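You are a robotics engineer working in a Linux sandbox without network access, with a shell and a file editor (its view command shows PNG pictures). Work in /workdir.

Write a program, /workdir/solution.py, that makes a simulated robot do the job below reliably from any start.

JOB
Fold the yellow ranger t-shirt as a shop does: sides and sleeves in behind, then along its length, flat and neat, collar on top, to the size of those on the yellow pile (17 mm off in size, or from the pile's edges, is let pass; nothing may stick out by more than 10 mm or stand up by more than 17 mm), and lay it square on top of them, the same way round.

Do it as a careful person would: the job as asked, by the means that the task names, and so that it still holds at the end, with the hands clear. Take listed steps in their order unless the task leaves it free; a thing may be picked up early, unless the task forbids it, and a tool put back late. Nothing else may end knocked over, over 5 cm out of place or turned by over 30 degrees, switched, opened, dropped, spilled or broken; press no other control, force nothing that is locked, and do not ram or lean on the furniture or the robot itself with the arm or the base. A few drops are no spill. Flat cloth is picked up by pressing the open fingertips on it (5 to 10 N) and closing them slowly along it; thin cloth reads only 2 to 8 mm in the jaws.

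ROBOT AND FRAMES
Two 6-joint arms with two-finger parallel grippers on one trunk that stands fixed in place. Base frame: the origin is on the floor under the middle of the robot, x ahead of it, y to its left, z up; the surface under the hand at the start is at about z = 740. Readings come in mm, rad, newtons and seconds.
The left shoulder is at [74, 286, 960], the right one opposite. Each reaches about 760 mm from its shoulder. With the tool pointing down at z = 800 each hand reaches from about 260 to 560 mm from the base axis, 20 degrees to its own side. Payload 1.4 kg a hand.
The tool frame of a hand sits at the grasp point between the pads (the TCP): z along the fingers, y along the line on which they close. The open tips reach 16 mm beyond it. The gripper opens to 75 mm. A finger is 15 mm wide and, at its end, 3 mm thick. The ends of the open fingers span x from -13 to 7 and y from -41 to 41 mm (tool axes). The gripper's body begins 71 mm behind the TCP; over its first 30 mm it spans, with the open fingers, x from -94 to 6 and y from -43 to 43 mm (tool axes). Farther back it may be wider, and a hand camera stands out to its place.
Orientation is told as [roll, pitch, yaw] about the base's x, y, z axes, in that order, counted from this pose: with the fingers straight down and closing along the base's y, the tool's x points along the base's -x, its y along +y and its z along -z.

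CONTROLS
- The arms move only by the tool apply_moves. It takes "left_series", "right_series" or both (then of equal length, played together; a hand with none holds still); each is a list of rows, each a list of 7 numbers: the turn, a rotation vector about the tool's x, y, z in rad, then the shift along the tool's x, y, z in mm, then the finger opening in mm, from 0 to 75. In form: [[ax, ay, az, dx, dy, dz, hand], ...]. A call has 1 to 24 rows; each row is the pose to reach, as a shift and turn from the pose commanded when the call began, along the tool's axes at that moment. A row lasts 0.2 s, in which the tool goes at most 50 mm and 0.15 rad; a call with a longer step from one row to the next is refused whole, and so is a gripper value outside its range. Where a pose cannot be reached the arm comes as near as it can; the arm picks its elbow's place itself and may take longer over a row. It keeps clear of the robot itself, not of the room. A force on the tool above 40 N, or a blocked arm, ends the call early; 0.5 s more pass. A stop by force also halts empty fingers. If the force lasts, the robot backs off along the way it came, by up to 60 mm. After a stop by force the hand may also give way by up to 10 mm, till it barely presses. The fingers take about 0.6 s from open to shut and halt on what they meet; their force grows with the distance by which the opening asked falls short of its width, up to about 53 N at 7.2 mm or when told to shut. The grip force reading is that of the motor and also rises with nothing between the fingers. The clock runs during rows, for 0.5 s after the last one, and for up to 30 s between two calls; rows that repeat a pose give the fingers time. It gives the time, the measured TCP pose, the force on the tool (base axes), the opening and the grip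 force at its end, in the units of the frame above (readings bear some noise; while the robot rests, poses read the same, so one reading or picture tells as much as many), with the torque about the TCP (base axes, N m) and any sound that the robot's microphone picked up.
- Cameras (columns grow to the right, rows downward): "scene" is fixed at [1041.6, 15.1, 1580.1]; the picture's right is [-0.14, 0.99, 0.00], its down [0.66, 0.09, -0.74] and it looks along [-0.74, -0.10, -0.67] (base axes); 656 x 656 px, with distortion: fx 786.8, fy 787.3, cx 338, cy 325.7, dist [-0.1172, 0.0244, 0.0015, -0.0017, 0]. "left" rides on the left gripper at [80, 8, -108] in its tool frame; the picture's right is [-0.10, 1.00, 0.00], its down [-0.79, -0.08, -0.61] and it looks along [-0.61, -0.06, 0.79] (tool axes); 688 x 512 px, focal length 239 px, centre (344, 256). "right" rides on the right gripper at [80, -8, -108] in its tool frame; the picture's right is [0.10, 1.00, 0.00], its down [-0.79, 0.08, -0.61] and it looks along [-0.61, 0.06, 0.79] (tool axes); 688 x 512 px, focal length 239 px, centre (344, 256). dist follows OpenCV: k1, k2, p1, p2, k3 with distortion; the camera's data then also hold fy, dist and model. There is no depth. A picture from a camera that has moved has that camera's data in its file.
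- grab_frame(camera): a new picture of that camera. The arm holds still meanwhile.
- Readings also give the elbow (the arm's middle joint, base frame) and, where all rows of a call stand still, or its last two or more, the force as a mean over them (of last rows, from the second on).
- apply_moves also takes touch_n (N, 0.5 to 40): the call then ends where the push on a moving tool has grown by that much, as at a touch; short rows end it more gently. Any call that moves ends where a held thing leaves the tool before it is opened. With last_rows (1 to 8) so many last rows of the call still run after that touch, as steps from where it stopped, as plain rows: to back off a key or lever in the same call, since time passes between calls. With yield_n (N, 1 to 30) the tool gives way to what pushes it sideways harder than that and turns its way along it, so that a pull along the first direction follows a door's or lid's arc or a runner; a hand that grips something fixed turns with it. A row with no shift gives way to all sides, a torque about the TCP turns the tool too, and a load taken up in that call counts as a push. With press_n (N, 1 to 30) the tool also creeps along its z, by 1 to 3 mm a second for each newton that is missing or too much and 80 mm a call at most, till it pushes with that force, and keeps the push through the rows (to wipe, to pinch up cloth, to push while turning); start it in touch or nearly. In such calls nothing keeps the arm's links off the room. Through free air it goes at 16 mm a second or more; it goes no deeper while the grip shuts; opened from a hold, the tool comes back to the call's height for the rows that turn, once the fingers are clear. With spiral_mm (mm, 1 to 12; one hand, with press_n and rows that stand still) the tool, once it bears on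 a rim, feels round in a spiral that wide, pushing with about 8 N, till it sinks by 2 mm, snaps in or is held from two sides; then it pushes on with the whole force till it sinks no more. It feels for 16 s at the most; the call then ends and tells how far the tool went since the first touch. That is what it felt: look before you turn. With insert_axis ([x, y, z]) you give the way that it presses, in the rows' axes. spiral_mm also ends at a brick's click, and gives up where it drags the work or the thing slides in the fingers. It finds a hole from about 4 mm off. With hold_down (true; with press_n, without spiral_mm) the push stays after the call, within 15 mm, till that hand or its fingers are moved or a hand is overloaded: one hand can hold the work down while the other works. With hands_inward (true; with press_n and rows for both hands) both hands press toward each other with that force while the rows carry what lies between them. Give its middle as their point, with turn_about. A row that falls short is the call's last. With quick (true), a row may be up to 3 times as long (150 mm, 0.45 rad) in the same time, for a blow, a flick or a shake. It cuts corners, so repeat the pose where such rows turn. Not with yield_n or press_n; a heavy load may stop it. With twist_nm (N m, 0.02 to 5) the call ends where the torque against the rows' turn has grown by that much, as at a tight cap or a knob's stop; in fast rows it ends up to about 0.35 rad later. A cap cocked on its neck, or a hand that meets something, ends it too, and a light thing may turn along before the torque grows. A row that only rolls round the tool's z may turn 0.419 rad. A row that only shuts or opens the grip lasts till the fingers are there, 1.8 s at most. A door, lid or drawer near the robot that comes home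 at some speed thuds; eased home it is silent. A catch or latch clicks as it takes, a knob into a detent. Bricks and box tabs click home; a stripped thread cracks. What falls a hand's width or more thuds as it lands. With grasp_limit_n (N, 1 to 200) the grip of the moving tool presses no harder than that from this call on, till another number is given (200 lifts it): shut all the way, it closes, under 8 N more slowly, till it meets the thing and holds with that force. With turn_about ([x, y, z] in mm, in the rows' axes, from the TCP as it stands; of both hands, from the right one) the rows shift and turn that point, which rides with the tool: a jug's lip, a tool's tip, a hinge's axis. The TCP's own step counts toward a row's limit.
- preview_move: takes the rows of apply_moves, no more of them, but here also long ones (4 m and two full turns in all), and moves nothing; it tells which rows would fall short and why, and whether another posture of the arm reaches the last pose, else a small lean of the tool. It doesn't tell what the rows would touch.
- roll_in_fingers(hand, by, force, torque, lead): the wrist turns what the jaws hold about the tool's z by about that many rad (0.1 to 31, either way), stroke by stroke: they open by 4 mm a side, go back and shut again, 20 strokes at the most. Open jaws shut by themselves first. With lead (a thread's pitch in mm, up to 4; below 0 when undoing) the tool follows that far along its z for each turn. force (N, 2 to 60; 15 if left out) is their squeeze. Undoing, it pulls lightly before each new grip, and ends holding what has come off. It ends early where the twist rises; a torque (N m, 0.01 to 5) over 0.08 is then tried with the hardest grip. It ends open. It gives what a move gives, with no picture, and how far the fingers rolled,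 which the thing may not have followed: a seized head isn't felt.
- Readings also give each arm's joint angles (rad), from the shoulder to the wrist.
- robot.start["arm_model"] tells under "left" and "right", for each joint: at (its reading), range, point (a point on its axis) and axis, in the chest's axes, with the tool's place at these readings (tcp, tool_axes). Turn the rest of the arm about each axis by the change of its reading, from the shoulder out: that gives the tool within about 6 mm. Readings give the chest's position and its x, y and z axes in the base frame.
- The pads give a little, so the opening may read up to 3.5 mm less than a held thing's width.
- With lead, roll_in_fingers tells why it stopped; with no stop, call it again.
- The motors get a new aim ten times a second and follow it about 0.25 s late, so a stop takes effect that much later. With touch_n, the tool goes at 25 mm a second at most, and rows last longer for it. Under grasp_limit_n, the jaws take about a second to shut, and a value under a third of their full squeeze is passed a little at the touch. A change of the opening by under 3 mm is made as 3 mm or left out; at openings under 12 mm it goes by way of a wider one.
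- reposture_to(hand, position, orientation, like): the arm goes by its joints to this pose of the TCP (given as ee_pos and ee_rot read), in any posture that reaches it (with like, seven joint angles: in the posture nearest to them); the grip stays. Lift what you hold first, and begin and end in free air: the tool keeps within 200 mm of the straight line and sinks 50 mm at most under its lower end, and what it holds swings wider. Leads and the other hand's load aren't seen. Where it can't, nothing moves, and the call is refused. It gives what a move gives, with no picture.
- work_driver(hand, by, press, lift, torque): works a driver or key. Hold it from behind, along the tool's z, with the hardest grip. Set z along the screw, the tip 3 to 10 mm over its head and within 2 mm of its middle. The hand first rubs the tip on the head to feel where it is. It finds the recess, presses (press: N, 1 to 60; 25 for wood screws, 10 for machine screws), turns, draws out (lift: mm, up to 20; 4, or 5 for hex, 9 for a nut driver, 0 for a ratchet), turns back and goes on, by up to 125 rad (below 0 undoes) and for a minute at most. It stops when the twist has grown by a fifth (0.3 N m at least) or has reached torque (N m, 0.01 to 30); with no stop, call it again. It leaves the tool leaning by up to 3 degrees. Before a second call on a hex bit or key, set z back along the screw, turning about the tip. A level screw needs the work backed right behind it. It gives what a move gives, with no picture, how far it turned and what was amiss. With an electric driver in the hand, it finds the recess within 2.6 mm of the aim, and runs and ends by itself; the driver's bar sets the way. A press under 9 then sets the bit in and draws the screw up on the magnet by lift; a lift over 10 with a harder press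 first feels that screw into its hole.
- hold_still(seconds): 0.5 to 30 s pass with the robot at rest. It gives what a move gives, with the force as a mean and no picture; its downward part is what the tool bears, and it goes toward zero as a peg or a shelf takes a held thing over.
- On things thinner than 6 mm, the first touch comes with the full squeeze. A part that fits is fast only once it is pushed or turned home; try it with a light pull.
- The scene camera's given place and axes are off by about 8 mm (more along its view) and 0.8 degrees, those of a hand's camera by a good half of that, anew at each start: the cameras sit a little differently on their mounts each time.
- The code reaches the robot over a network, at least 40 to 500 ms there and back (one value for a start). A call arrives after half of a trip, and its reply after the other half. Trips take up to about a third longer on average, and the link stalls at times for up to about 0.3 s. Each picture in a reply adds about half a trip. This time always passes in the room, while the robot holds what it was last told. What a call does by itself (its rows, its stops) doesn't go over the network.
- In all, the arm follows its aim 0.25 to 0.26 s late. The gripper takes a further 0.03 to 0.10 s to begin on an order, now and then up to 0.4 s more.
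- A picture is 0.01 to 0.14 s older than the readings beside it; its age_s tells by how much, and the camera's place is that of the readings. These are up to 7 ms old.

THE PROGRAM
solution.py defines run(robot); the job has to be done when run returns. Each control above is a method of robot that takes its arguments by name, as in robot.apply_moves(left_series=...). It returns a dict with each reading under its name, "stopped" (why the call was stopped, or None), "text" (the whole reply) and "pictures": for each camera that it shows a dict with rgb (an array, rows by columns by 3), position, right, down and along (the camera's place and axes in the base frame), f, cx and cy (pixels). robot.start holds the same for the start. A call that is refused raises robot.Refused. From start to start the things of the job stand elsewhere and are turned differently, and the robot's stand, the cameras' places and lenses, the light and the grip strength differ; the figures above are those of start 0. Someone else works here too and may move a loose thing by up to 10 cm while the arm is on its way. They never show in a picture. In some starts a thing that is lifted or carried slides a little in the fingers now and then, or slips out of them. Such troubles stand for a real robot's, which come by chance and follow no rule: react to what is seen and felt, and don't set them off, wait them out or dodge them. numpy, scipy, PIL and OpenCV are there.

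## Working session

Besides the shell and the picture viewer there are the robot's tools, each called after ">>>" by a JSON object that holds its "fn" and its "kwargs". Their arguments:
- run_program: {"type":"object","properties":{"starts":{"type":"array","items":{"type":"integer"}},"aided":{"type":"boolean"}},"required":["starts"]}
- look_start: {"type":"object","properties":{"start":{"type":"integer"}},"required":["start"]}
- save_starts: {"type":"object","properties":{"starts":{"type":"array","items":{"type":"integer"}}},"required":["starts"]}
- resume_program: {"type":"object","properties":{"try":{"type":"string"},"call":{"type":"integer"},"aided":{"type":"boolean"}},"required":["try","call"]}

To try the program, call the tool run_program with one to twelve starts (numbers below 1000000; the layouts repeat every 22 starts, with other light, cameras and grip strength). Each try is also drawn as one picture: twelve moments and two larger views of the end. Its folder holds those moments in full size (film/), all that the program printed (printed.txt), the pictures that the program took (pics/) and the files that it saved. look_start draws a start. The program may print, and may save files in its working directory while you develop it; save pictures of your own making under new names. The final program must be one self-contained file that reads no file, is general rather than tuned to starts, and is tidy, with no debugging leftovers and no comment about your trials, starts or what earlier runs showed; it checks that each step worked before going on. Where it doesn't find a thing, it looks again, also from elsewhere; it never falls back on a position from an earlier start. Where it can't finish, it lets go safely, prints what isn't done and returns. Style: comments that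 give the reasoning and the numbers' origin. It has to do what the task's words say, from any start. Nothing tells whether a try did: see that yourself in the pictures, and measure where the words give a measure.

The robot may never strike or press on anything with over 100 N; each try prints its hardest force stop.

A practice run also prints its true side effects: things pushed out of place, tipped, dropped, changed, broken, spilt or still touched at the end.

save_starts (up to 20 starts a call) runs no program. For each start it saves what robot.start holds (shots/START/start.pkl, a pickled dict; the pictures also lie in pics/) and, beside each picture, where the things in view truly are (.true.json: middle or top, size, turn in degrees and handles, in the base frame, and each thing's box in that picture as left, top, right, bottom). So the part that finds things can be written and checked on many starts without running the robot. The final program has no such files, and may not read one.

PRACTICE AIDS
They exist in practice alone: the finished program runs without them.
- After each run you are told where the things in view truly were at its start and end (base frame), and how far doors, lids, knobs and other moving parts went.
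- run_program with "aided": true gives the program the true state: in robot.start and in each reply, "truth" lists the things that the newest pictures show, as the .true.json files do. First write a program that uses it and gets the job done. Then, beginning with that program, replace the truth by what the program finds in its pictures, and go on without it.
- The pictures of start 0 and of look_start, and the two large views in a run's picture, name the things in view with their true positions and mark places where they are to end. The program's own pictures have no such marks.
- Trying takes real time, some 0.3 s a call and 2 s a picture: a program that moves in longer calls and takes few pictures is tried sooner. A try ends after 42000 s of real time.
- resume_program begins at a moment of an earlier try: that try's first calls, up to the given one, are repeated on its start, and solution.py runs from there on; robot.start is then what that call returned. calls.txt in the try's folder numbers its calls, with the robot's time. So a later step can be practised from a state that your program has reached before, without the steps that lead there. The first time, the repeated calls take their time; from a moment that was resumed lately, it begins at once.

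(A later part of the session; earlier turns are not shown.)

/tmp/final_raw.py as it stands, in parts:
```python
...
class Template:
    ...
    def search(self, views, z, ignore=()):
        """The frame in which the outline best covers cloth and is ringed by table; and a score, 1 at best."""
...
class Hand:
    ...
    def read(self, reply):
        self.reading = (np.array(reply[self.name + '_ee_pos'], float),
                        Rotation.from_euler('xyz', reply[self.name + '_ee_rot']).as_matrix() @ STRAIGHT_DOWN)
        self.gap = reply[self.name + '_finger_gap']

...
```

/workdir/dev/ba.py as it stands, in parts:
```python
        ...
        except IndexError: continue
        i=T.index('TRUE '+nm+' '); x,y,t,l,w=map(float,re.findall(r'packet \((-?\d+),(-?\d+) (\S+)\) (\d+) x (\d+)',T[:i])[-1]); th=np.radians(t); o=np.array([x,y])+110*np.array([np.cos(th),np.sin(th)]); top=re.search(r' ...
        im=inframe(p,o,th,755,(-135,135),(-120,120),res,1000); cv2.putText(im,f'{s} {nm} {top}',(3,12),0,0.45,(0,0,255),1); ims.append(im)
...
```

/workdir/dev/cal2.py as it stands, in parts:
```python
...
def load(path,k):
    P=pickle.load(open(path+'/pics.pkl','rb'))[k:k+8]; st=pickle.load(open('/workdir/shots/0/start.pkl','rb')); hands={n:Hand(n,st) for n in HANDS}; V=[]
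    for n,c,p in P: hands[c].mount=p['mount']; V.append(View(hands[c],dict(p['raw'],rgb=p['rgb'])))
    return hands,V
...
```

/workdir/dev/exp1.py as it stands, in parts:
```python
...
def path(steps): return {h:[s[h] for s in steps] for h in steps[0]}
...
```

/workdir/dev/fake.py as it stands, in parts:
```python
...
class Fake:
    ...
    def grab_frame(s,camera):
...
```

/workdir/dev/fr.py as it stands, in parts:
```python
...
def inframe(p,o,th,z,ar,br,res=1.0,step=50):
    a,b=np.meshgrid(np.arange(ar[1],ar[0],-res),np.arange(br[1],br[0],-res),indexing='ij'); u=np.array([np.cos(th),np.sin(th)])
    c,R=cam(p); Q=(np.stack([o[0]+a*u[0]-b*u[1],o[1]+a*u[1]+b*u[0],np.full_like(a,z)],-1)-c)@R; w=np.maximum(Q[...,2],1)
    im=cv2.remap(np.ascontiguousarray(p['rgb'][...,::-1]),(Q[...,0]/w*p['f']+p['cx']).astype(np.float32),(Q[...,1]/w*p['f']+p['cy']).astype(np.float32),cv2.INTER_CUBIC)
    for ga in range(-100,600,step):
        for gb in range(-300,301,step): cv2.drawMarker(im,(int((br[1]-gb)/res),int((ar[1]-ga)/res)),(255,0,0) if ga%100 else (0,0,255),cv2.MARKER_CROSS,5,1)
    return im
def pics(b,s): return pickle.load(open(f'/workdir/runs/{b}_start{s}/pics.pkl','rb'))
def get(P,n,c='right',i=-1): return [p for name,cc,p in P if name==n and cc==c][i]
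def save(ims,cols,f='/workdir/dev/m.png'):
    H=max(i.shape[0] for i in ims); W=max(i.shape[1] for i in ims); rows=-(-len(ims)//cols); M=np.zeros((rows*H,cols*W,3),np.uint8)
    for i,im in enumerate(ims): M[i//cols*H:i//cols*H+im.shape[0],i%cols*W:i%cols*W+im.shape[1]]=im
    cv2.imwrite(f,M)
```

View /workdir/dev/m.png

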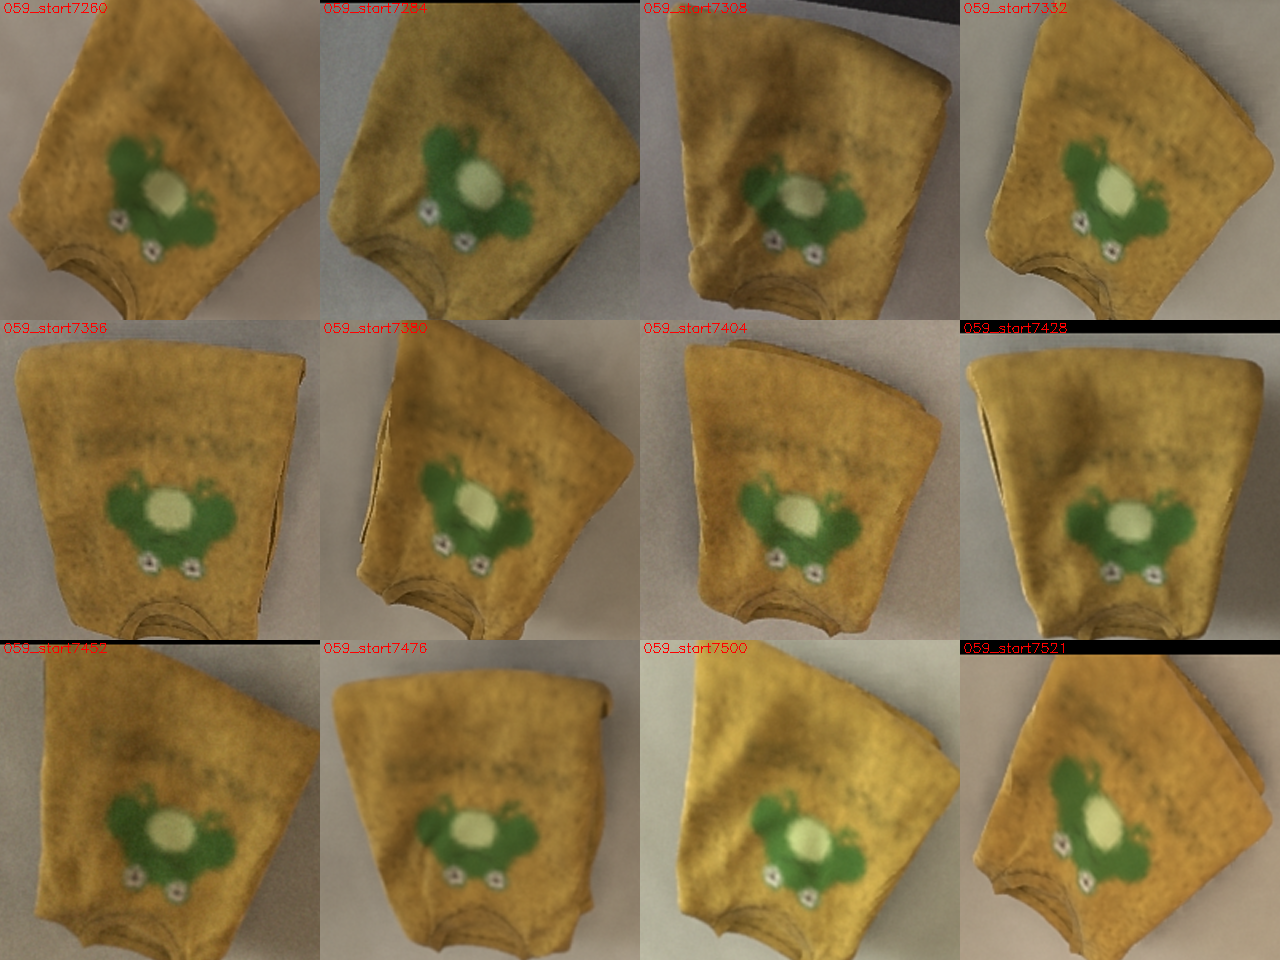

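```bash
cd /workdir; cat dev/stage.py dev/held.py dev/seq.py | head -70; ls runs/059_start7404/pics | grep png; sed -n '108,182p' runs/059_start7404/calls.txt | tr '\n' ';'
```

```text
import sys,glob,json,numpy as np,cv2
sys.path.insert(0,'/workdir/dev')
# stage.py cols B:start:idx,idx : pictures of a final-form run laid onto the table (nominal camera), centred on the nearest cloth
cols=int(sys.argv[1]); res=float(sys.argv[2]); ims=[]
for a in sys.argv[3:]:
    b,s,idx=a.split(':'); d=f'/workdir/runs/{b}_start{s}'; fs=sorted(glob.glob(d+'/pics/*.png'))
    for i in idx.split(','):
        f=fs[int(i)]; im=cv2.imread(f); c=json.load(open(f[:-3]+'json')); A=np.array([c['right'],c['down'],c['along']]).T; p=np.array(c['position'])
        def grid(o,n,res,th=0):
            v,u=np.mgrid[-n[0]//2:n[0]//2,-n[1]//2:n[1]//2]*res; e=np.array([np.cos(th),np.sin(th)]); w=np.array([-e[1],e[0]])
            xy=o-v[...,None]*e-u[...,None]*w; q=(np.dstack([xy,np.full(u.shape,748.)])-p)@A; px=(q[...,:2]/np.maximum(q[...,2:],1)*c['f']+[c['cx'],c['cy']]).astype(np.float32)
            return xy,cv2.remap(im,px[...,0],px[...,1],cv2.INTER_CUBIC)
        xy,o=grid(np.array([470,70.]),(150,170),4); g=o.astype(float)+2; m=((g[...,0]<0.62*g[...,1])&(g[...,1]>0.66*g[...,2])).astype(np.uint8)
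        n,l,st,_=cv2.connectedComponentsWithStats(m); P=xy[l==1+np.argmax(st[1:,4])]; G=xy[(l==1+np.argmax(st[1:,4]))]
        (cx,cy),(w,h),an=cv2.minAreaRect(P.astype(np.float32)); th=np.radians(an+(0 if w>h else 90))
        if max(w,h)<300: th=(th+np.pi/4)%(np.pi/2)-np.pi/4
        elif abs(np.cos(th))>0.7: th=(th+np.pi/2)%np.pi+np.pi/2
        else: th=th%np.pi
        o=grid(np.array([cx,cy]),(int(480/res)//2*2,int(400/res)//2*2),res,th)[1]
        cv2.putText(o,s+' '+f.split('/')[-1][:-4],(3,12),0,0.45,(0,0,255),1); ims.append(o)
while len(ims)%cols: ims.append(ims[0]*0)
cv2.imwrite('/workdir/dev/m.png',np.vstack([np.hstack(ims[i:i+cols]) for i in range(0,len(ims),cols)]))
import sys,glob,json,numpy as np,cv2
# held.py cols BATCH : both hands' pictures in the middle of the half fold (the pair of consecutive pictures after the hover pair)
cols=int(sys.argv[1]); ims=[]
for d in sorted(sum([glob.glob(f'/workdir/runs/{b.split(":")[0]}_start{b.split(":")[1] if ":" in b else "*"}') for b in sys.argv[2:]],[])):
    fs=sorted(glob.glob(d+'/pics/*.png'))[3:]; n=[int(f.split('/')[-1][:3]) for f in fs]
    pairs=[i for i in range(len(fs)-1) if n[i+1]==n[i]+1 and 'left' in fs[i] and 'right' in fs[i+1]]
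    i=pairs[-1]
    for f in fs[i:i+2]:
        o=cv2.resize(cv2.imread(f)[50:330,170:520],None,fx=0.9,fy=0.9); cv2.putText(o,d[-4:]+' '+f.split('/')[-1][:-4],(3,12),0,0.45,(0,0,255),1); ims.append(o)
while len(ims)%cols: ims.append(ims[0]*0)
cv2.imwrite('/workdir/dev/m.png',np.vstack([np.hstack(ims[i:i+cols]) for i in range(0,len(ims),cols)]))
import sys,glob,json,numpy as np,cv2
# seq.py cols scale run:idx,idx ... : raw pictures of a run by their order
cols=int(sys.argv[1]); sc=float(sys.argv[2]); ims=[]
for a in sys.argv[3:]:
    b,s,idx=a.split(':'); d=f'/workdir/runs/{b}_start{s}'; fs=sorted(glob.glob(d+'/pics/*.png'))
    for i in idx.split(','):
        f=fs[int(i)]; o=cv2.resize(cv2.imread(f)[:400,60:628],None,fx=sc,fy=sc,interpolation=cv2.INTER_AREA if sc<1 else cv2.INTER_CUBIC)
        cv2.putText(o,s+' '+f.split('/')[-1][:-4],(3,12),0,0.45,(0,0,255),1); ims.append(o)
while len(ims)%cols: ims.append(ims[0]*0)
cv2.imwrite('/workdir/dev/m.png',np.vstack([np.hstack(ims[i:i+cols]) for i in range(0,len(ims),cols)]))
000_left.png
000_right.png
000_scene.png
003_left.png
007_right.png
009_right.png
011_right.png
013_right.png
017_left.png
019_left.png
021_left.png
025_right.png
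028_left.png
055_right.png
058_left.png
065_right.png
080_right.png
094_right.png
097_left.png
098_right.png
107_left.png
108_right.png
116_left.png
120_right.png
135_left.png
139_right.png
141_right.png
149_right.png
152_right.png
163_left.png
176_left.png
202_right.png
210_right.png
108 148.3 s apply_moves;109 149.6 s reposture_to;110 150.9 s reposture_to;111 152.3 s apply_moves;112 152.4 s grab_frame;113 153.9 s reposture_to;114 155.4 s reposture_to;115 157.2 s apply_moves;116 157.3 s grab_frame;117 158.7 s reposture_to;118 158.8 s grab_frame;119 160.4 s reposture_to;120 162.0 s apply_moves;121 163.2 s apply_moves;122 165.0 s apply_moves;123 166.6 s apply_moves;124 167.8 s reposture_to;125 167.9 s grab_frame;126 169.4 s reposture_to;127 169.5 s grab_frame;128 170.6 s apply_moves;129 171.4 s apply_moves;130 172.6 s apply_moves;131 175.2 s apply_moves;132 176.3 s apply_moves;133 177.9 s apply_moves;134 178.7 s reposture_to;135 179.7 s apply_moves;136 181.1 s reposture_to;137 181.2 s grab_frame;138 182.3 s apply_moves;139 183.1 s apply_moves;140 184.3 s apply_moves;141 186.9 s apply_moves;142 187.9 s apply_moves;143 189.7 s apply_moves;144 190.5 s reposture_to;145 191.5 s apply_moves;146 192.8 s apply_moves;147 194.4 s apply_moves;148 195.9 s reposture_to;149 195.9 s grab_frame;150 197.2 s apply_moves;151 198.1 s apply_moves;152 199.3 s apply_moves;153 202.1 s apply_moves;154 203.2 s apply_moves;155 205.0 s apply_moves;156 205.8 s reposture_to;157 206.8 s apply_moves;158 212.3 s apply_moves;159 213.1 s apply_moves;160 215.7 s apply_moves;161 216.9 s apply_moves;162 217.7 s apply_moves;163 218.9 s apply_moves;164 220.5 s apply_moves;165 221.7 s reposture_to;166 227.1 s apply_moves;167 232.5 s apply_moves;168 233.9 s apply_moves;169 235.5 s reposture_to;170 236.8 s reposture_to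;171 238.0 s apply_moves;172 238.1 s grab_frame;173 239.6 s reposture_to;174 241.2 s apply_moves;175 242.4 s apply_moves;176 244.3 s apply_moves;177 245.9 s apply_moves;178 247.1 s reposture_to;179 247.2 s grab_frame;180 248.5 s reposture_to;
```

View /workdir/runs/059_start7404/film.png

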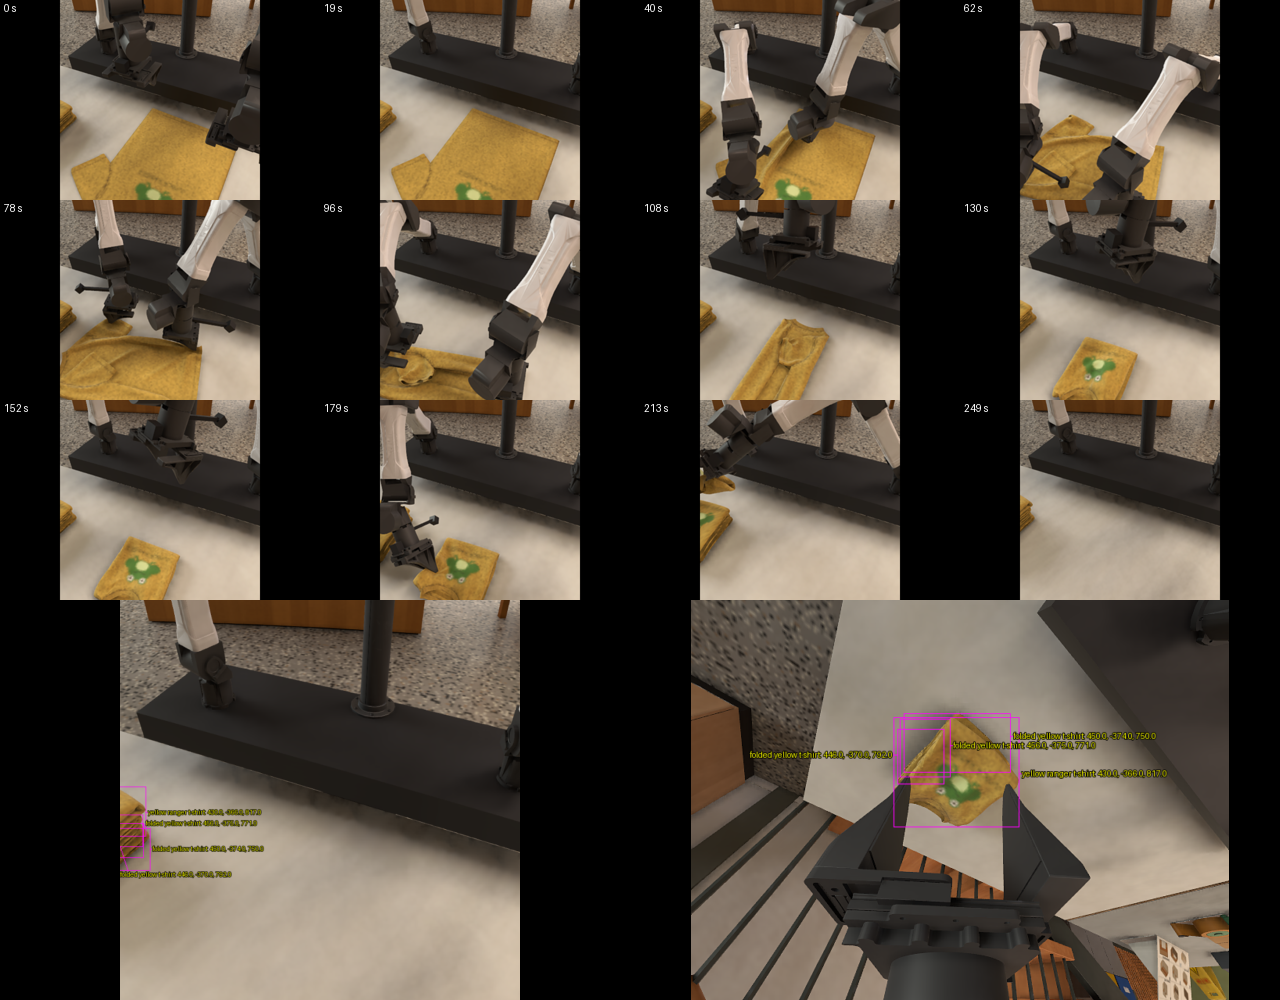

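```bash
cd /workdir; cat > src/probe.py <<'EOF'
import pickle, numpy as np
def run(robot):
    r=robot.grab_frame(camera='right'); T=r['truth']
    t=[t for t in T if 'ranger' in t['name']][0]; P=[p for p in T if 'folded' in p['name']]; p=max(P,key=lambda p:p['centre'][2])
    h=np.radians(p['yaw']+90); A=np.array([[np.cos(h),np.sin(h)],[-np.sin(h),np.cos(h)]])
    q=(np.array(t['corners'])[:,:2]-p['centre'][:2])@A.T
    print('pile z',p['centre'][2],'top',t['top_z'],'corners in pile frame',q.round().tolist(),'neck',((np.array(t['neck'][:2])-p['centre'][:2])@A.T).round())
    pickle.dump(r,open('end.pkl','wb'))
EOF
cp src/probe.py solution.py
```

```text
(no output)
```

>>> {"fn": "resume_program", "kwargs": {"try": "059_start7404", "call": 180, "aided": true}}

```text
start 7404: the program ran to its end; ended at 249 s after 1 calls; force stops 0; side effects: none; picture: runs/060_start7404/film.png
truly, at the start (base frame, mm): yellow ranger t-shirt middle [429.0, 110.0, 742.0], its own corners (two of the hem, then the upper outer ends) [[207.0, 289.0, 742.0], [189.0, -43.0, 742.0], [530.0, -148.0, 743.0], [557.0, 356.0, 743.0]], the middle of its top edge [632.0, 99.0, 742.0], 100% lying open; folded yellow t-shirt middle [441.0, -367.0, 792.0], turned -95.0 degrees; folded yellow t-shirt middle [452.0, -372.0, 771.0], turned -94.0 degrees; folded yellow t-shirt middle [446.0, -368.0, 750.0], turned -96.0 degrees
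truly, at the end (base frame, mm): yellow ranger t-shirt middle [430.0, -366.0, 817.0], its own corners (two of the hem, then the upper outer ends) [[511.0, -346.0, 810.0], [503.0, -394.0, 807.0], [484.0, -324.0, 832.0], [418.0, -328.0, 813.0]], the middle of its top edge [542.0, -369.0, 804.0], 26% lying open; folded yellow t-shirt middle [446.0, -370.0, 792.0], turned -96.0 degrees; folded yellow t-shirt middle [456.0, -375.0, 771.0], turned -94.0 degrees; folded yellow t-shirt middle [450.0, -374.0, 750.0], turned -96.0 degrees
pile z 792.0 top 839.0 corners in pile frame [[95.0, -85.0], [80.0, 96.0], [-113.0, 87.0], [-111.0, -91.0]] neck [95. 11.]
```

```bash
cd /workdir; cp src/final_059.py solution.py; ls runs | tail -3
```

```text
059_start7500
059_start7521
060_start7404
```

```bash
cd /workdir; for s in 7332 7380 7404 7521; do ls runs/059_start$s/pics | grep png | tail -11 | tr '\n' ' '; echo; done; python3 dev/seq.py 4 0.6 059:7332:-8,-5,-4,-3 059:7380:-8,-5,-4,-3 059:7404:-8,-5,-4,-3
```

```text
116_left.png 120_right.png 134_left.png 139_right.png 141_right.png 149_right.png 151_right.png 162_left.png 176_left.png 202_right.png 210_right.png 
118_left.png 122_right.png 136_left.png 141_right.png 143_right.png 151_right.png 153_right.png 165_left.png 178_left.png 204_right.png 212_right.png 
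116_left.png 120_right.png 135_left.png 139_right.png 141_right.png 149_right.png 152_right.png 163_left.png 176_left.png 202_right.png 210_right.png 
108_right.png 116_left.png 121_right.png 135_left.png 139_right.png 141_right.png 150_right.png 152_right.png 163_left.png 191_right.png 199_right.png 
```

View /workdir/dev/m.png

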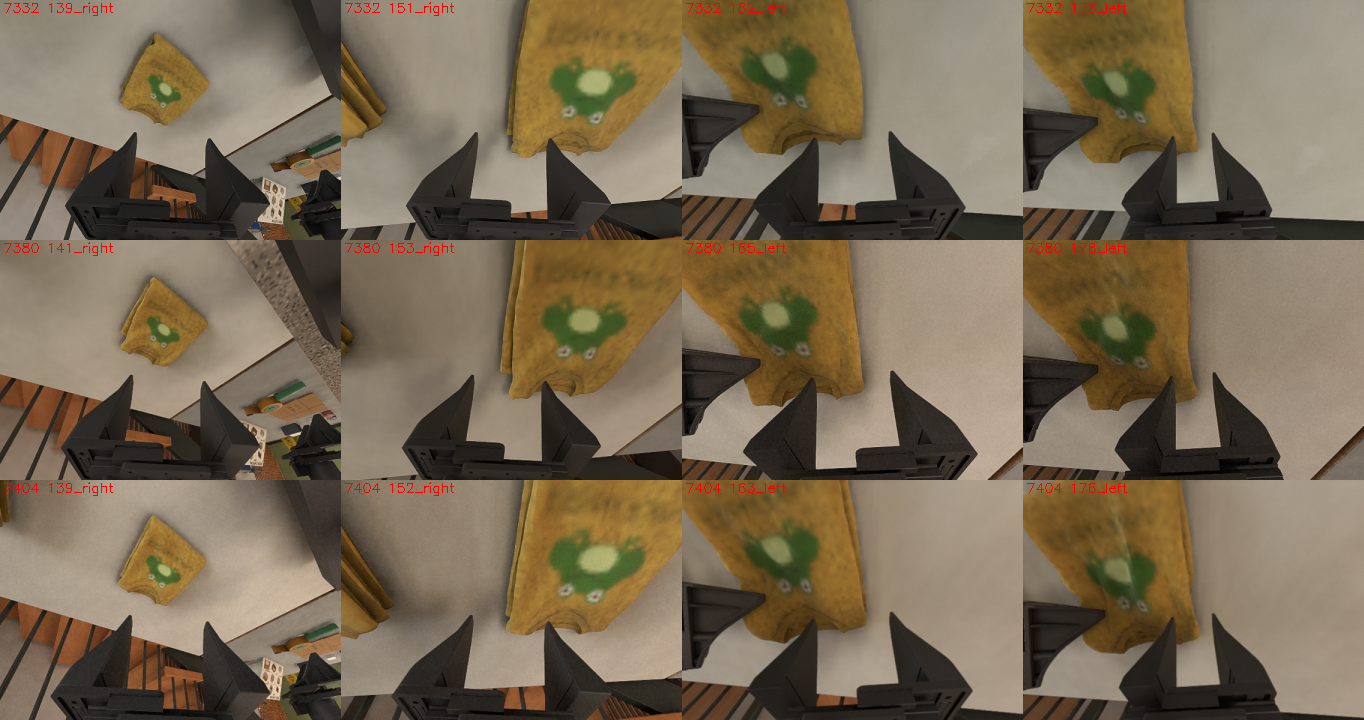

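```bash
cd /workdir; cat > /tmp/sd.py <<'EOF'
import sys,glob,json,numpy as np,cv2
# the two pictures before the first side pinches, enlarged
ims=[]
for a in sys.argv[1:]:
    b,s=a.split(':'); d=f'/workdir/runs/{b}_start{s}'; fs=sorted(glob.glob(d+'/pics/*.png'))[3:]
    z=[json.load(open(f[:-3]+'json'))['position'][2] for f in fs]; low=[i for i in range(len(fs)) if z[i]<960 and int(fs[i].split('/')[-1][:3])>135]
    r=[i for i in low if 'right' in fs[i]][0]; l=[i for i in low if 'left' in fs[i]][0]
    for i,x in((r,270),(l,300)):
        o=cv2.resize(cv2.imread(fs[i])[0:280,x:x+130],None,fx=1.3,fy=1.3,interpolation=cv2.INTER_CUBIC); o=cv2.convertScaleAbs(o,alpha=1.3); cv2.putText(o,s+' '+fs[i].split('/')[-1][:-4],(3,12),0,0.45,(0,0,255),1); ims.append(o)
cols=8
while len(ims)%cols: ims.append(ims[0]*0)
cv2.imwrite('/workdir/dev/m.png',np.vstack([np.hstack(ims[i:i+cols]) for i in range(0,len(ims),cols)]))
EOF
python3 /tmp/sd.py 059:7332 059:7380 059:7404 059:7521 059:7260 059:7284 059:7308 059:7356 059:7428 059:7452 059:7476 059:7500
```

```text
(no output)
```

View /workdir/dev/m.png

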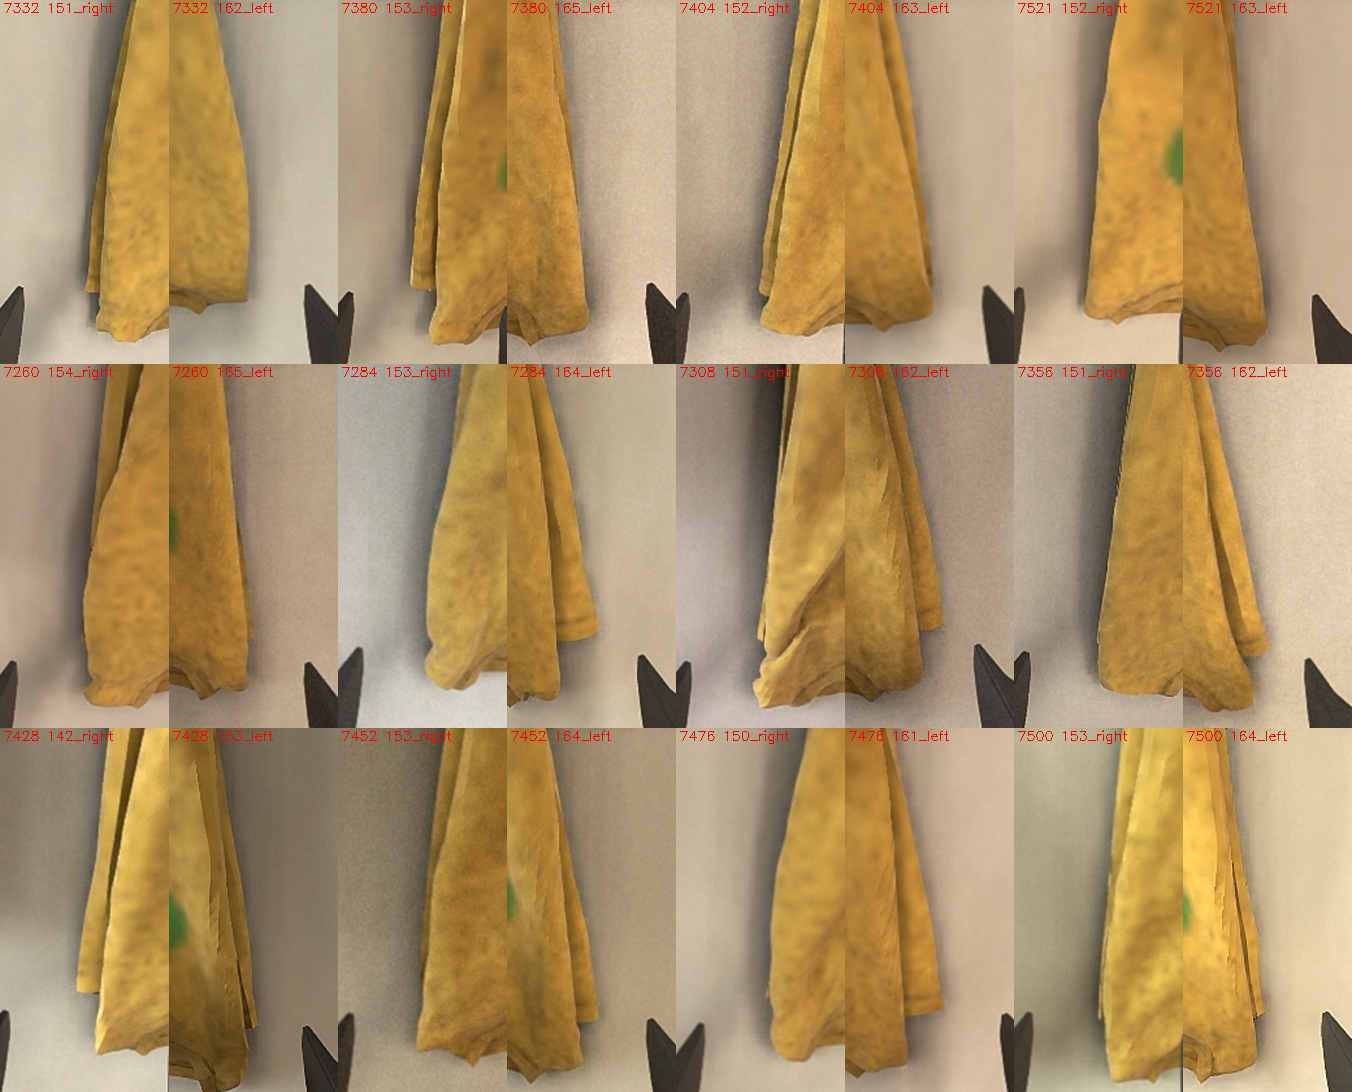

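```bash
cd /workdir; cat > /tmp/c6.py <<'EOF'
import glob,re,numpy as np,json
for d in sorted(glob.glob('/workdir/runs/048_start*')):
    fs=sorted(glob.glob(d+'/pics/*.png'))[3:]; z=[json.load(open(f[:-3]+'json'))['position'][2] for f in fs]
    print(d[-13:],int(d[-4:])%22,''.join(f.split('_')[-1][0].upper() if h<960 else '.' for f,h in zip(fs,z)))
R=[]
for d in sorted(glob.glob('/workdir/runs/04[56]_start*')+glob.glob('/workdir/runs/05[78]_start*')):
    try: T=open(d+'/log.txt').read()
    except: continue
    if 'SIDE' not in T or 'FORCED' in T: continue
    side=int(re.search(r' side (-?1) ',T)[1]); Ls=[l for l in T[T.index('STATE lay_on_pile'):].split('\n')]; seen=set()
    for i,l in enumerate(Ls):
        m=re.search(r'PINCH (\w)\w+ op (\d+) gap (\S+)',l)
        if m and m[1] not in seen:
            seen.add(m[1]); q=[x for x in Ls[:i] if '|' in x][-3:]; f=lambda x:re.search(r'\| [lr] (\S+) e (\S+) F (\S+)',x).groups()
            a,b=f(q[0]),f(q[1]); g=re.search(r'SIDE . (\S+)','\n'.join(Ls[i:]))[1]
            R.append((m[1],side,float(g),d[-13:],m[3],'z',a[0].split(',')[2],b[0].split(',')[2],'mv',(np.array(eval(b[0]))-eval(a[0])).tolist(),'e',a[1],b[1],'F',a[2],b[2]))
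for r in sorted(R): print(*r)
EOF
python3 /tmp/c6.py
```

```text
048_start6072 0 .........................R.RL..LRLR....RL..
048_start6095 1 .........R.RL..LRLR....RL...
048_start6120 4 .........R.RL..LRLR....RL..
048_start6145 7 .........R.RL..LRLR....RL..
048_start6169 9 .........L.LR..LRLR....RL..
048_start6193 11 ....R....R.RL..LRLR....RL..
048_start6217 13 .........R.RL..LRLR....RL..
048_start6241 15 .........R.RL.RL..LRLR....RL...
048_start6264 16 .........R.RL..LRLR....RL..
048_start6289 19 .......L.L.LR..LRLR
048_start6312 20 .................R.RL..LRLLR....RL..
048_start6319 5 .........L.LR..LRLR....RL...
l -1 4.6 057_start6628 4.6 z 746 746 mv [3, -34, 0] e 4,3,0 10,-3,-1 F -6,2,2 -3,2,7
l -1 5.5 045_start5737 6.2 z 746 743 mv [3, -32, -3] e 4,2,0 9,-2,-2 F -6,2,3 2,2,8
l -1 5.9 045_start5682 6.1 z 748 748 mv [2, -29, 0] e 4,2,2 8,0,1 F 1,-1,3 -4,3,8
l -1 6.2 058_start7213 6.4 z 744 741 mv [6, -29, -3] e 3,2,-5 7,0,-7 F -4,2,2 1,3,9
l -1 6.3 057_start6603 6.6 z 748 746 mv [3, -30, -2] e 5,3,2 9,1,0 F -1,0,2 -1,3,8
l -1 6.4 045_start5679 6.4 z 747 744 mv [2, -31, -3] e 5,2,1 9,-1,-1 F -6,2,4 5,3,7
l -1 6.5 045_start5708 6.6 z 745 742 mv [0, -31, -3] e 5,2,-1 8,-1,-4 F -2,1,2 -5,4,8
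l -1 6.5 046_start5813 6.5 z 747 744 mv [3, -31, -3] e 5,4,1 9,0,-2 F 2,-1,2 -1,2,7
l -1 6.7 045_start5707 6.9 z 748 745 mv [-2, -31, -3] e 5,3,2 7,-1,-1 F 2,-1,2 -4,3,9
l -1 6.8 046_start6005 6.8 z 749 745 mv [0, -30, -4] e 4,1,4 7,-1,0 F 0,0,2 0,2,6
l -1 6.8 057_start6654 7.0 z 746 742 mv [0, -30, -4] e 4,3,0 5,0,-4 F 2,-1,2 1,2,8
l -1 7.0 046_start5864 7.2 z 746 746 mv [4, -30, 0] e 4,2,0 10,0,0 F -1,0,2 -2,2,8
l -1 7.0 046_start5959 7.0 z 745 739 mv [-1, -29, -6] e 6,1,-1 9,0,-7 F -1,0,2 9,1,8
l -1 7.2 057_start6683 7.3 z 748 746 mv [5, -31, -2] e 4,2,2 8,-2,1 F -6,2,3 -2,3,8
l -1 7.2 058_start7093 7.4 z 748 744 mv [0, -29, -4] e 5,1,2 7,0,-1 F -1,1,4 0,2,8
l 1 3.6 046_start5837 3.6 z 743 740 mv [14, -27, -3] e 4,2,-2 9,1,-6 F 2,0,2 -1,2,6
l 1 5.0 046_start5742 5.2 z 746 743 mv [6, -28, -3] e 4,-2,-1 8,-3,-4 F 0,1,3 -3,2,8
l 1 5.2 057_start6820 5.2 z 746 744 mv [8, -30, -2] e 5,1,0 12,-2,-2 F -1,0,2 -5,3,8
l 1 5.7 046_start5910 6.0 z 746 745 mv [6, -30, -1] e 5,2,0 8,-1,-1 F -2,0,2 -1,3,9
l 1 5.9 058_start6950 6.2 z 747 744 mv [6, -30, -3] e 5,4,0 9,1,-2 F 0,1,2 0,3,7
l 1 6.0 046_start5982 6.0 z 746 743 mv [6, -28, -3] e 5,4,0 9,3,-3 F 0,0,2 -2,2,7
l 1 6.1 046_start5765 6.5 z 746 744 mv [5, -30, -2] e 4,2,0 7,-1,-1 F 0,0,2 -4,2,8
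l 1 6.2 046_start5887 6.4 z 748 746 mv [3, -30, -2] e 4,0,2 6,-2,0 F 1,-1,3 1,2,8
l 1 6.4 045_start5678 6.6 z 746 744 mv [6, -31, -2] e 4,2,0 8,-1,-2 F 0,0,2 -2,1,8
l 1 6.4 045_start5738 6.4 z 746 745 mv [7, -30, -1] e 6,4,0 10,1,-2 F 0,0,3 0,2,8
l 1 6.4 058_start6968 6.7 z 748 747 mv [8, -31, -1] e 4,3,1 9,-1,1 F -1,0,3 -1,2,8
l 1 6.4 058_start7038 6.4 z 747 744 mv [4, -31, -3] e 4,2,1 9,-1,-2 F 2,0,1 -2,3,9
l 1 6.5 045_start5714 6.5 z 747 746 mv [13, -31, -1] e 3,3,1 10,-1,0 F -1,1,3 -3,3,10
l 1 6.5 045_start5728 6.8 z 747 746 mv [4, -31, -1] e 4,3,1 7,-1,0 F 1,0,3 4,3,8
l 1 6.5 057_start6778 6.5 z 746 742 mv [7, -31, -4] e 5,2,0 11,-1,-4 F 0,0,2 -1,2,7
l 1 6.5 058_start6990 6.5 z 748 748 mv [7, -30, 0] e 3,2,2 9,0,2 F 0,0,3 2,2,8
l 1 6.6 045_start5702 6.8 z 747 744 mv [7, -29, -3] e 5,1,1 6,-1,-2 F 0,0,3 -2,2,8
l 1 6.6 058_start6928 6.6 z 747 744 mv [4, -30, -3] e 5,2,1 8,0,-1 F 1,0,2 -1,1,7
l 1 6.6 058_start7056 6.8 z 748 748 mv [6, -29, 0] e 3,3,2 8,1,2 F 2,0,4 -2,2,8
l 1 6.7 057_start6814 6.7 z 747 747 mv [7, -31, 0] e 5,3,1 10,-1,1 F 6,-2,2 2,2,8
l 1 6.8 046_start5788 6.8 z 744 742 mv [9, -28, -2] e 4,2,-4 9,1,-5 F -3,1,3 -2,2,8
l 1 6.8 046_start5933 7.0 z 745 744 mv [6, -30, -1] e 4,3,-2 7,1,-3 F 2,0,2 -1,2,8
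l 1 6.8 058_start6880 6.8 z 748 748 mv [6, -29, 0] e 4,1,2 10,-1,2 F 0,0,1 2,2,8
l 1 7.0 045_start5687 7.3 z 749 749 mv [9, -27, 0] e 5,1,2 11,1,2 F 1,0,4 -1,3,8
l 1 7.0 058_start7009 7.0 z 748 746 mv [5, -31, -2] e 5,2,2 10,-1,0 F 1,0,4 -1,2,8
l 1 8.2 058_start6902 8.4 z 747 747 mv [6, -27, 0] e 3,0,2 6,1,2 F 3,0,3 -2,3,9
l 1 8.4 058_start7114 8.4 z 747 745 mv [6, -31, -2] e 4,3,1 7,0,-1 F -6,2,3 -1,2,8
r -1 5.1 046_start5959 5.1 z 748 745 mv [9, 31, -3] e 4,-3,3 10,1,0 F 0,-2,2 -5,-4,6
r -1 6.4 045_start5679 6.4 z 745 742 mv [9, 33, -3] e 2,-1,-1 10,4,-4 F -1,0,2 -2,-3,6
r -1 6.4 057_start6628 6.7 z 746 743 mv [11, 34, -3] e 4,-3,1 11,3,-3 F 1,-1,2 -1,-2,7
r -1 6.4 058_start7093 6.4 z 746 745 mv [9, 34, -1] e 4,-1,1 12,6,0 F 2,0,2 -1,-2,7
r -1 6.5 046_start5813 6.8 z 747 747 mv [9, 30, 0] e 2,0,2 11,2,2 F 0,0,2 2,-2,7
r -1 6.5 046_start5864 6.6 z 746 743 mv [6, 30, -3] e 5,-1,1 10,1,-3 F 3,1,1 -1,-2,8
r -1 6.5 046_start6005 6.5 z 744 741 mv [8, 33, -3] e 5,-2,-1 9,4,-5 F 2,0,2 -1,-2,7
r -1 6.6 045_start5737 6.6 z 747 747 mv [9, 31, 0] e 5,-2,1 12,2,1 F 0,-1,3 2,-1,6
r -1 6.6 057_start6603 6.6 z 746 746 mv [10, 32, 0] e 4,-2,1 13,3,0 F 2,0,4 0,-3,7
r -1 6.7 045_start5682 6.7 z 748 746 mv [9, 31, -2] e 3,-1,1 11,2,-2 F 0,0,2 -1,-2,6
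r -1 6.7 045_start5707 6.9 z 746 745 mv [9, 32, -1] e 5,-2,-1 10,3,-2 F 1,0,3 -3,-4,8
r -1 6.8 057_start6654 7.0 z 746 745 mv [8, 32, -1] e 4,-2,0 10,3,-1 F -1,0,2 -7,-5,10
r -1 6.9 058_start7213 7.2 z 748 746 mv [6, 32, -2] e 3,0,3 11,4,1 F 1,0,2 3,-1,7
r -1 7.0 045_start5708 7.1 z 748 744 mv [9, 31, -4] e 4,-2,2 11,2,-2 F 0,0,1 -2,-4,8
r -1 7.4 057_start6683 7.4 z 748 748 mv [6, 33, 0] e 4,-1,3 11,4,3 F 1,0,3 0,-2,8
r 1 4.5 057_start6862 4.6 z 745 742 mv [7, 33, -3] e 4,-2,-1 11,3,-4 F 2,0,3 -2,-2,8
r 1 4.9 045_start5733 4.9 z 747 745 mv [7, 33, -2] e 4,-1,2 11,4,0 F -3,-1,2 -4,-3,7
r 1 5.1 058_start7038 5.1 z 747 746 mv [8, 31, -1] e 4,-1,1 11,2,-1 F 0,0,3 -1,-2,7
r 1 5.2 046_start5742 6.1 z 745 740 mv [7, 35, -5] e 4,-2,0 12,6,-5 F 4,2,1 0,-2,6
r 1 5.3 058_start6968 6.2 z 747 741 mv [3, 32, -6] e 5,-2,1 10,3,-5 F 2,0,2 1,-3,6
r 1 5.5 046_start5982 6.0 z 743 739 mv [5, 31, -4] e 3,-2,-4 10,2,-8 F 2,1,2 -2,-3,5
r 1 5.6 045_start5678 6.0 z 747 746 mv [7, 31, -1] e 4,0,2 12,4,1 F 3,1,4 0,-1,8
r 1 6.1 058_start6902 6.1 z 746 742 mv [4, 31, -4] e 3,-1,1 10,2,-3 F 1,0,2 -2,-4,6
r 1 6.2 045_start5702 6.2 z 748 747 mv [5, 32, -1] e 6,0,3 15,5,2 F 0,-1,3 0,-2,7
r 1 6.2 058_start6928 6.2 z 747 747 mv [5, 33, 0] e 6,-2,1 11,3,1 F 4,1,5 3,-2,9
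r 1 6.2 058_start6950 6.6 z 747 747 mv [2, 32, 0] e 5,-1,1 8,4,1 F 6,2,4 -3,-4,8
r 1 6.2 058_start7009 6.2 z 747 746 mv [8, 31, -1] e 5,-1,2 13,4,1 F 6,2,1 -1,-3,7
r 1 6.3 058_start7114 6.3 z 746 744 mv [6, 33, -2] e 6,0,0 14,4,-2 F 2,1,2 -2,-3,7
r 1 6.4 046_start5887 6.7 z 747 745 mv [8, 31, -2] e 4,-2,2 13,1,0 F 4,2,3 1,-2,6
r 1 6.5 045_start5687 6.5 z 748 746 mv [5, 31, -2] e 5,-1,3 13,3,1 F 0,-1,3 -2,-3,7
r 1 6.5 045_start5728 6.5 z 747 743 mv [3, 34, -4] e 4,-1,2 10,5,-2 F -2,-1,3 -2,-3,8
r 1 6.5 057_start6778 6.5 z 748 749 mv [7, 30, 1] e 5,0,3 14,2,4 F 6,2,3 2,-3,6
r 1 6.5 058_start6880 6.5 z 747 745 mv [6, 33, -2] e 5,-3,1 10,3,-1 F -4,-3,4 0,-3,8
r 1 6.5 058_start6990 6.5 z 747 741 mv [5, 33, -6] e 5,0,2 11,5,-4 F 0,0,2 4,-1,7
r 1 6.6 046_start5837 6.9 z 748 747 mv [-2, 28, -1] e 4,-2,1 10,-1,0 F 1,0,3 1,-1,7
r 1 6.6 046_start5910 6.6 z 748 748 mv [4, 32, 0] e 6,-1,3 13,4,3 F -1,-1,2 -1,-2,6
r 1 6.6 046_start5933 6.8 z 751 750 mv [5, 33, -1] e 8,0,5 16,6,4 F 3,1,5 2,-2,8
r 1 6.8 046_start5765 7.2 z 748 748 mv [10, 35, 0] e 4,0,3 16,8,3 F 0,0,3 2,-2,6
r 1 6.8 057_start6820 6.8 z 750 749 mv [6, 31, -1] e 4,-1,1 11,3,-1 F 2,0,4 -1,-2,7
r 1 6.8 058_start7056 7.0 z 747 745 mv [6, 29, -2] e 4,-2,2 11,0,0 F -3,-3,4 -4,-3,8
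r 1 7.0 046_start5788 7.0 z 748 747 mv [5, 28, -1] e 3,-1,3 12,0,2 F 5,2,2 0,-3,6
r 1 7.1 045_start5714 7.4 z 748 743 mv [0, 32, -5] e 5,-2,2 11,4,-3 F 1,0,2 1,-1,7
r 1 7.8 045_start5738 8.1 z 749 747 mv [3, 32, -2] e 5,-1,4 11,3,2 F 1,-1,3 0,-2,8
r 1 7.8 057_start6814 8.1 z 744 741 mv [5, 34, -3] e 4,-2,-2 11,4,-4 F 1,1,1 1,-2,7
```

```bash
cd /workdir; cat dev/fr.py; cat > /tmp/sd2.py <<'EOF'
import sys,glob,re; sys.path.insert(0,'/workdir/dev')
from fr import *
ims={1:[],-1:[]}
for d in sorted(glob.glob('/workdir/runs/05[78]_start*')):
    T=open(d+'/log.txt').read()
    if 'TRUE H ' not in T: continue
    P=pickle.load(open(d+'/pics.pkl','rb')); i=[k for k,x in enumerate(P) if x[0]=='H'][0]; side=int(re.search(r' side (-?1) ',T)[1])
    x,y,t=map(float,re.findall(r'packet \((-?\d+),(-?\d+) (\S+)\)',T[:T.index('TRUE H ')])[-1]); th=np.radians(t); o=np.array([x,y]); v=np.array([-np.sin(th),np.cos(th)])
    l=inframe(P[i-1][2],o,th,752,(60,235),(60,125),0.75,1000); r=inframe(P[i][2],o,th,752,(60,235),(-125,-60),0.75,1000)
    im=cv2.convertScaleAbs(np.hstack([l,r]),alpha=1.25); cb=[int((np.array(P[k][2]['position'][:2])-o)@v) for k in(i-1,i)]
    g=re.findall(r'SIDE (.) (\S+)',T); cv2.putText(im,f'{d[-4:]} s{side} {cb}',(3,12),0,0.42,(0,0,255),1); cv2.putText(im,' '.join(a+b for a,b in g[:3]),(3,225),0,0.42,(255,0,0),1); ims[side].append(im)
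save(ims[1]+ims[-1],7)
EOF
python3 /tmp/sd2.py
```

```text
import sys,pickle,numpy as np,cv2
sys.path.insert(0,'/workdir/dev')
def cam(p):
    u,_,vt=np.linalg.svd(np.array([p['right'],p['down'],p['along']]).T); return np.array(p['position']),u@vt
def inframe(p,o,th,z,ar,br,res=1.0,step=50):
    a,b=np.meshgrid(np.arange(ar[1],ar[0],-res),np.arange(br[1],br[0],-res),indexing='ij'); u=np.array([np.cos(th),np.sin(th)])
    c,R=cam(p); Q=(np.stack([o[0]+a*u[0]-b*u[1],o[1]+a*u[1]+b*u[0],np.full_like(a,z)],-1)-c)@R; w=np.maximum(Q[...,2],1)
    im=cv2.remap(np.ascontiguousarray(p['rgb'][...,::-1]),(Q[...,0]/w*p['f']+p['cx']).astype(np.float32),(Q[...,1]/w*p['f']+p['cy']).astype(np.float32),cv2.INTER_CUBIC)
    for ga in range(-100,600,step):
        for gb in range(-300,301,step): cv2.drawMarker(im,(int((br[1]-gb)/res),int((ar[1]-ga)/res)),(255,0,0) if ga%100 else (0,0,255),cv2.MARKER_CROSS,5,1)
    return im
def pics(b,s): return pickle.load(open(f'/workdir/runs/{b}_start{s}/pics.pkl','rb'))
def get(P,n,c='right',i=-1): return [p for name,cc,p in P if name==n and cc==c][i]
def save(ims,cols,f='/workdir/dev/m.png'):
    H=max(i.shape[0] for i in ims); W=max(i.shape[1] for i in ims); rows=-(-len(ims)//cols); M=np.zeros((rows*H,cols*W,3),np.uint8)
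    for i,im in enumerate(ims): M[i//cols*H:i//cols*H+im.shape[0],i%cols*W:i%cols*W+im.shape[1]]=im
    cv2.imwrite(f,M)
```

View /workdir/dev/m.png

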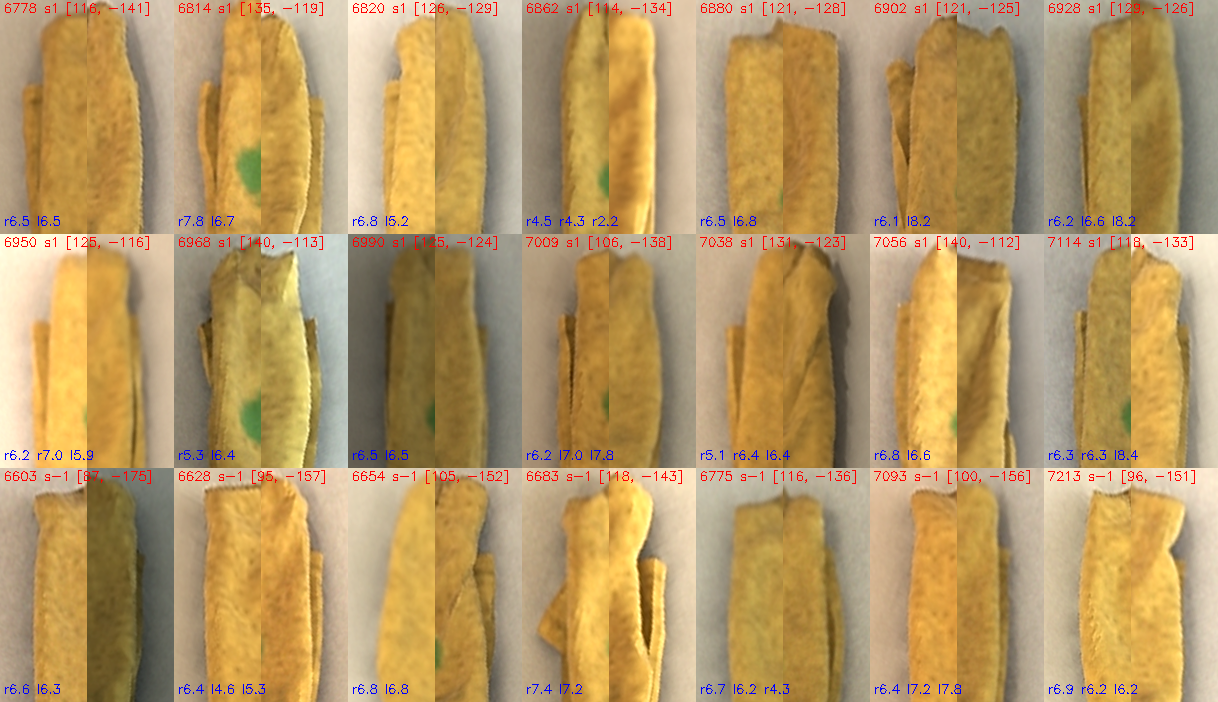

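```bash
cd /workdir; python3 dev/stage.py 6 1.7 059:7332:-15,-14,-13 059:7380:-15,-14,-13 2>&1 | tail -1; for s in 7332 7380 7404 7521 7260 7284; do ls runs/059_start$s/pics | grep png | cat -n | awk '{printf "%d:%s ", $1-1, $2}' | sed 's/.png//g'; echo; done
```

```text
0:000_left 1:000_right 2:000_scene 3:003_left 4:007_right 5:009_right 6:011_right 7:013_right 8:017_left 9:019_left 10:021_left 11:025_right 12:028_left 13:055_right 14:058_left 15:065_right 16:080_right 17:093_right 18:097_left 19:098_right 20:106_left 21:107_right 22:116_left 23:120_right 24:134_left 25:139_right 26:141_right 27:149_right 28:151_right 29:162_left 30:176_left 31:202_right 32:210_right 
0:000_left 1:000_right 2:000_scene 3:003_left 4:007_right 5:009_right 6:012_right 7:014_right 8:018_left 9:020_left 10:022_left 11:026_right 12:030_left 13:056_right 14:059_left 15:067_right 16:082_right 17:095_right 18:099_left 19:100_right 20:108_left 21:109_right 22:118_left 23:122_right 24:136_left 25:141_right 26:143_right 27:151_right 28:153_right 29:165_left 30:178_left 31:204_right 32:212_right 
0:000_left 1:000_right 2:000_scene 3:003_left 4:007_right 5:009_right 6:011_right 7:013_right 8:017_left 9:019_left 10:021_left 11:025_right 12:028_left 13:055_right 14:058_left 15:065_right 16:080_right 17:094_right 18:097_left 19:098_right 20:107_left 21:108_right 22:116_left 23:120_right 24:135_left 25:139_right 26:141_right 27:149_right 28:152_right 29:163_left 30:176_left 31:202_right 32:210_right 
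0:000_left 1:000_right 2:000_scene 3:003_left 4:007_right 5:009_right 6:011_right 7:013_right 8:017_left 9:019_left 10:021_left 11:025_right 12:028_left 13:055_right 14:058_left 15:065_right 16:080_right 17:094_right 18:097_left 19:098_right 20:107_left 21:108_right 22:116_left 23:121_right 24:135_left 25:139_right 26:141_right 27:150_right 28:152_right 29:163_left 30:191_right 31:199_right 
0:000_left 1:000_right 2:000_scene 3:003_left 4:007_right 5:009_right 6:012_right 7:014_right 8:018_left 9:020_left 10:023_left 11:026_right 12:029_right 13:056_right 14:060_right 15:067_left 16:082_right 17:096_right 18:099_left 19:100_right 20:109_left 21:110_right 22:118_left 23:123_right 24:137_left 25:141_right 26:143_right 27:152_right 28:154_right 29:165_left 30:191_right 31:199_right 
0:000_left 1:000_right 2:000_scene 3:003_left 4:007_right 5:009_right 6:012_right 7:014_right 8:018_left 9:020_left 10:022_left 11:026_right 12:028_right 13:055_right 14:059_right 15:066_left 16:081_right 17:094_right 18:098_left 19:099_right 20:108_left 21:109_right 22:117_left 23:122_right 24:136_left 25:140_right 26:142_right 27:150_right 28:153_right 29:164_left 30:190_right 31:198_right 
```

```bash
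cd /workdir; python3 dev/stage.py 6 1.8 059:7332:16,17,23 059:7380:16,17,23 059:7404:16,17,23 059:7521:16,17,23 059:7260:16,17,23 059:7284:16,17,23 059:7356:16,17,23 059:7476:16,17,23
```

```text
(no output)
```

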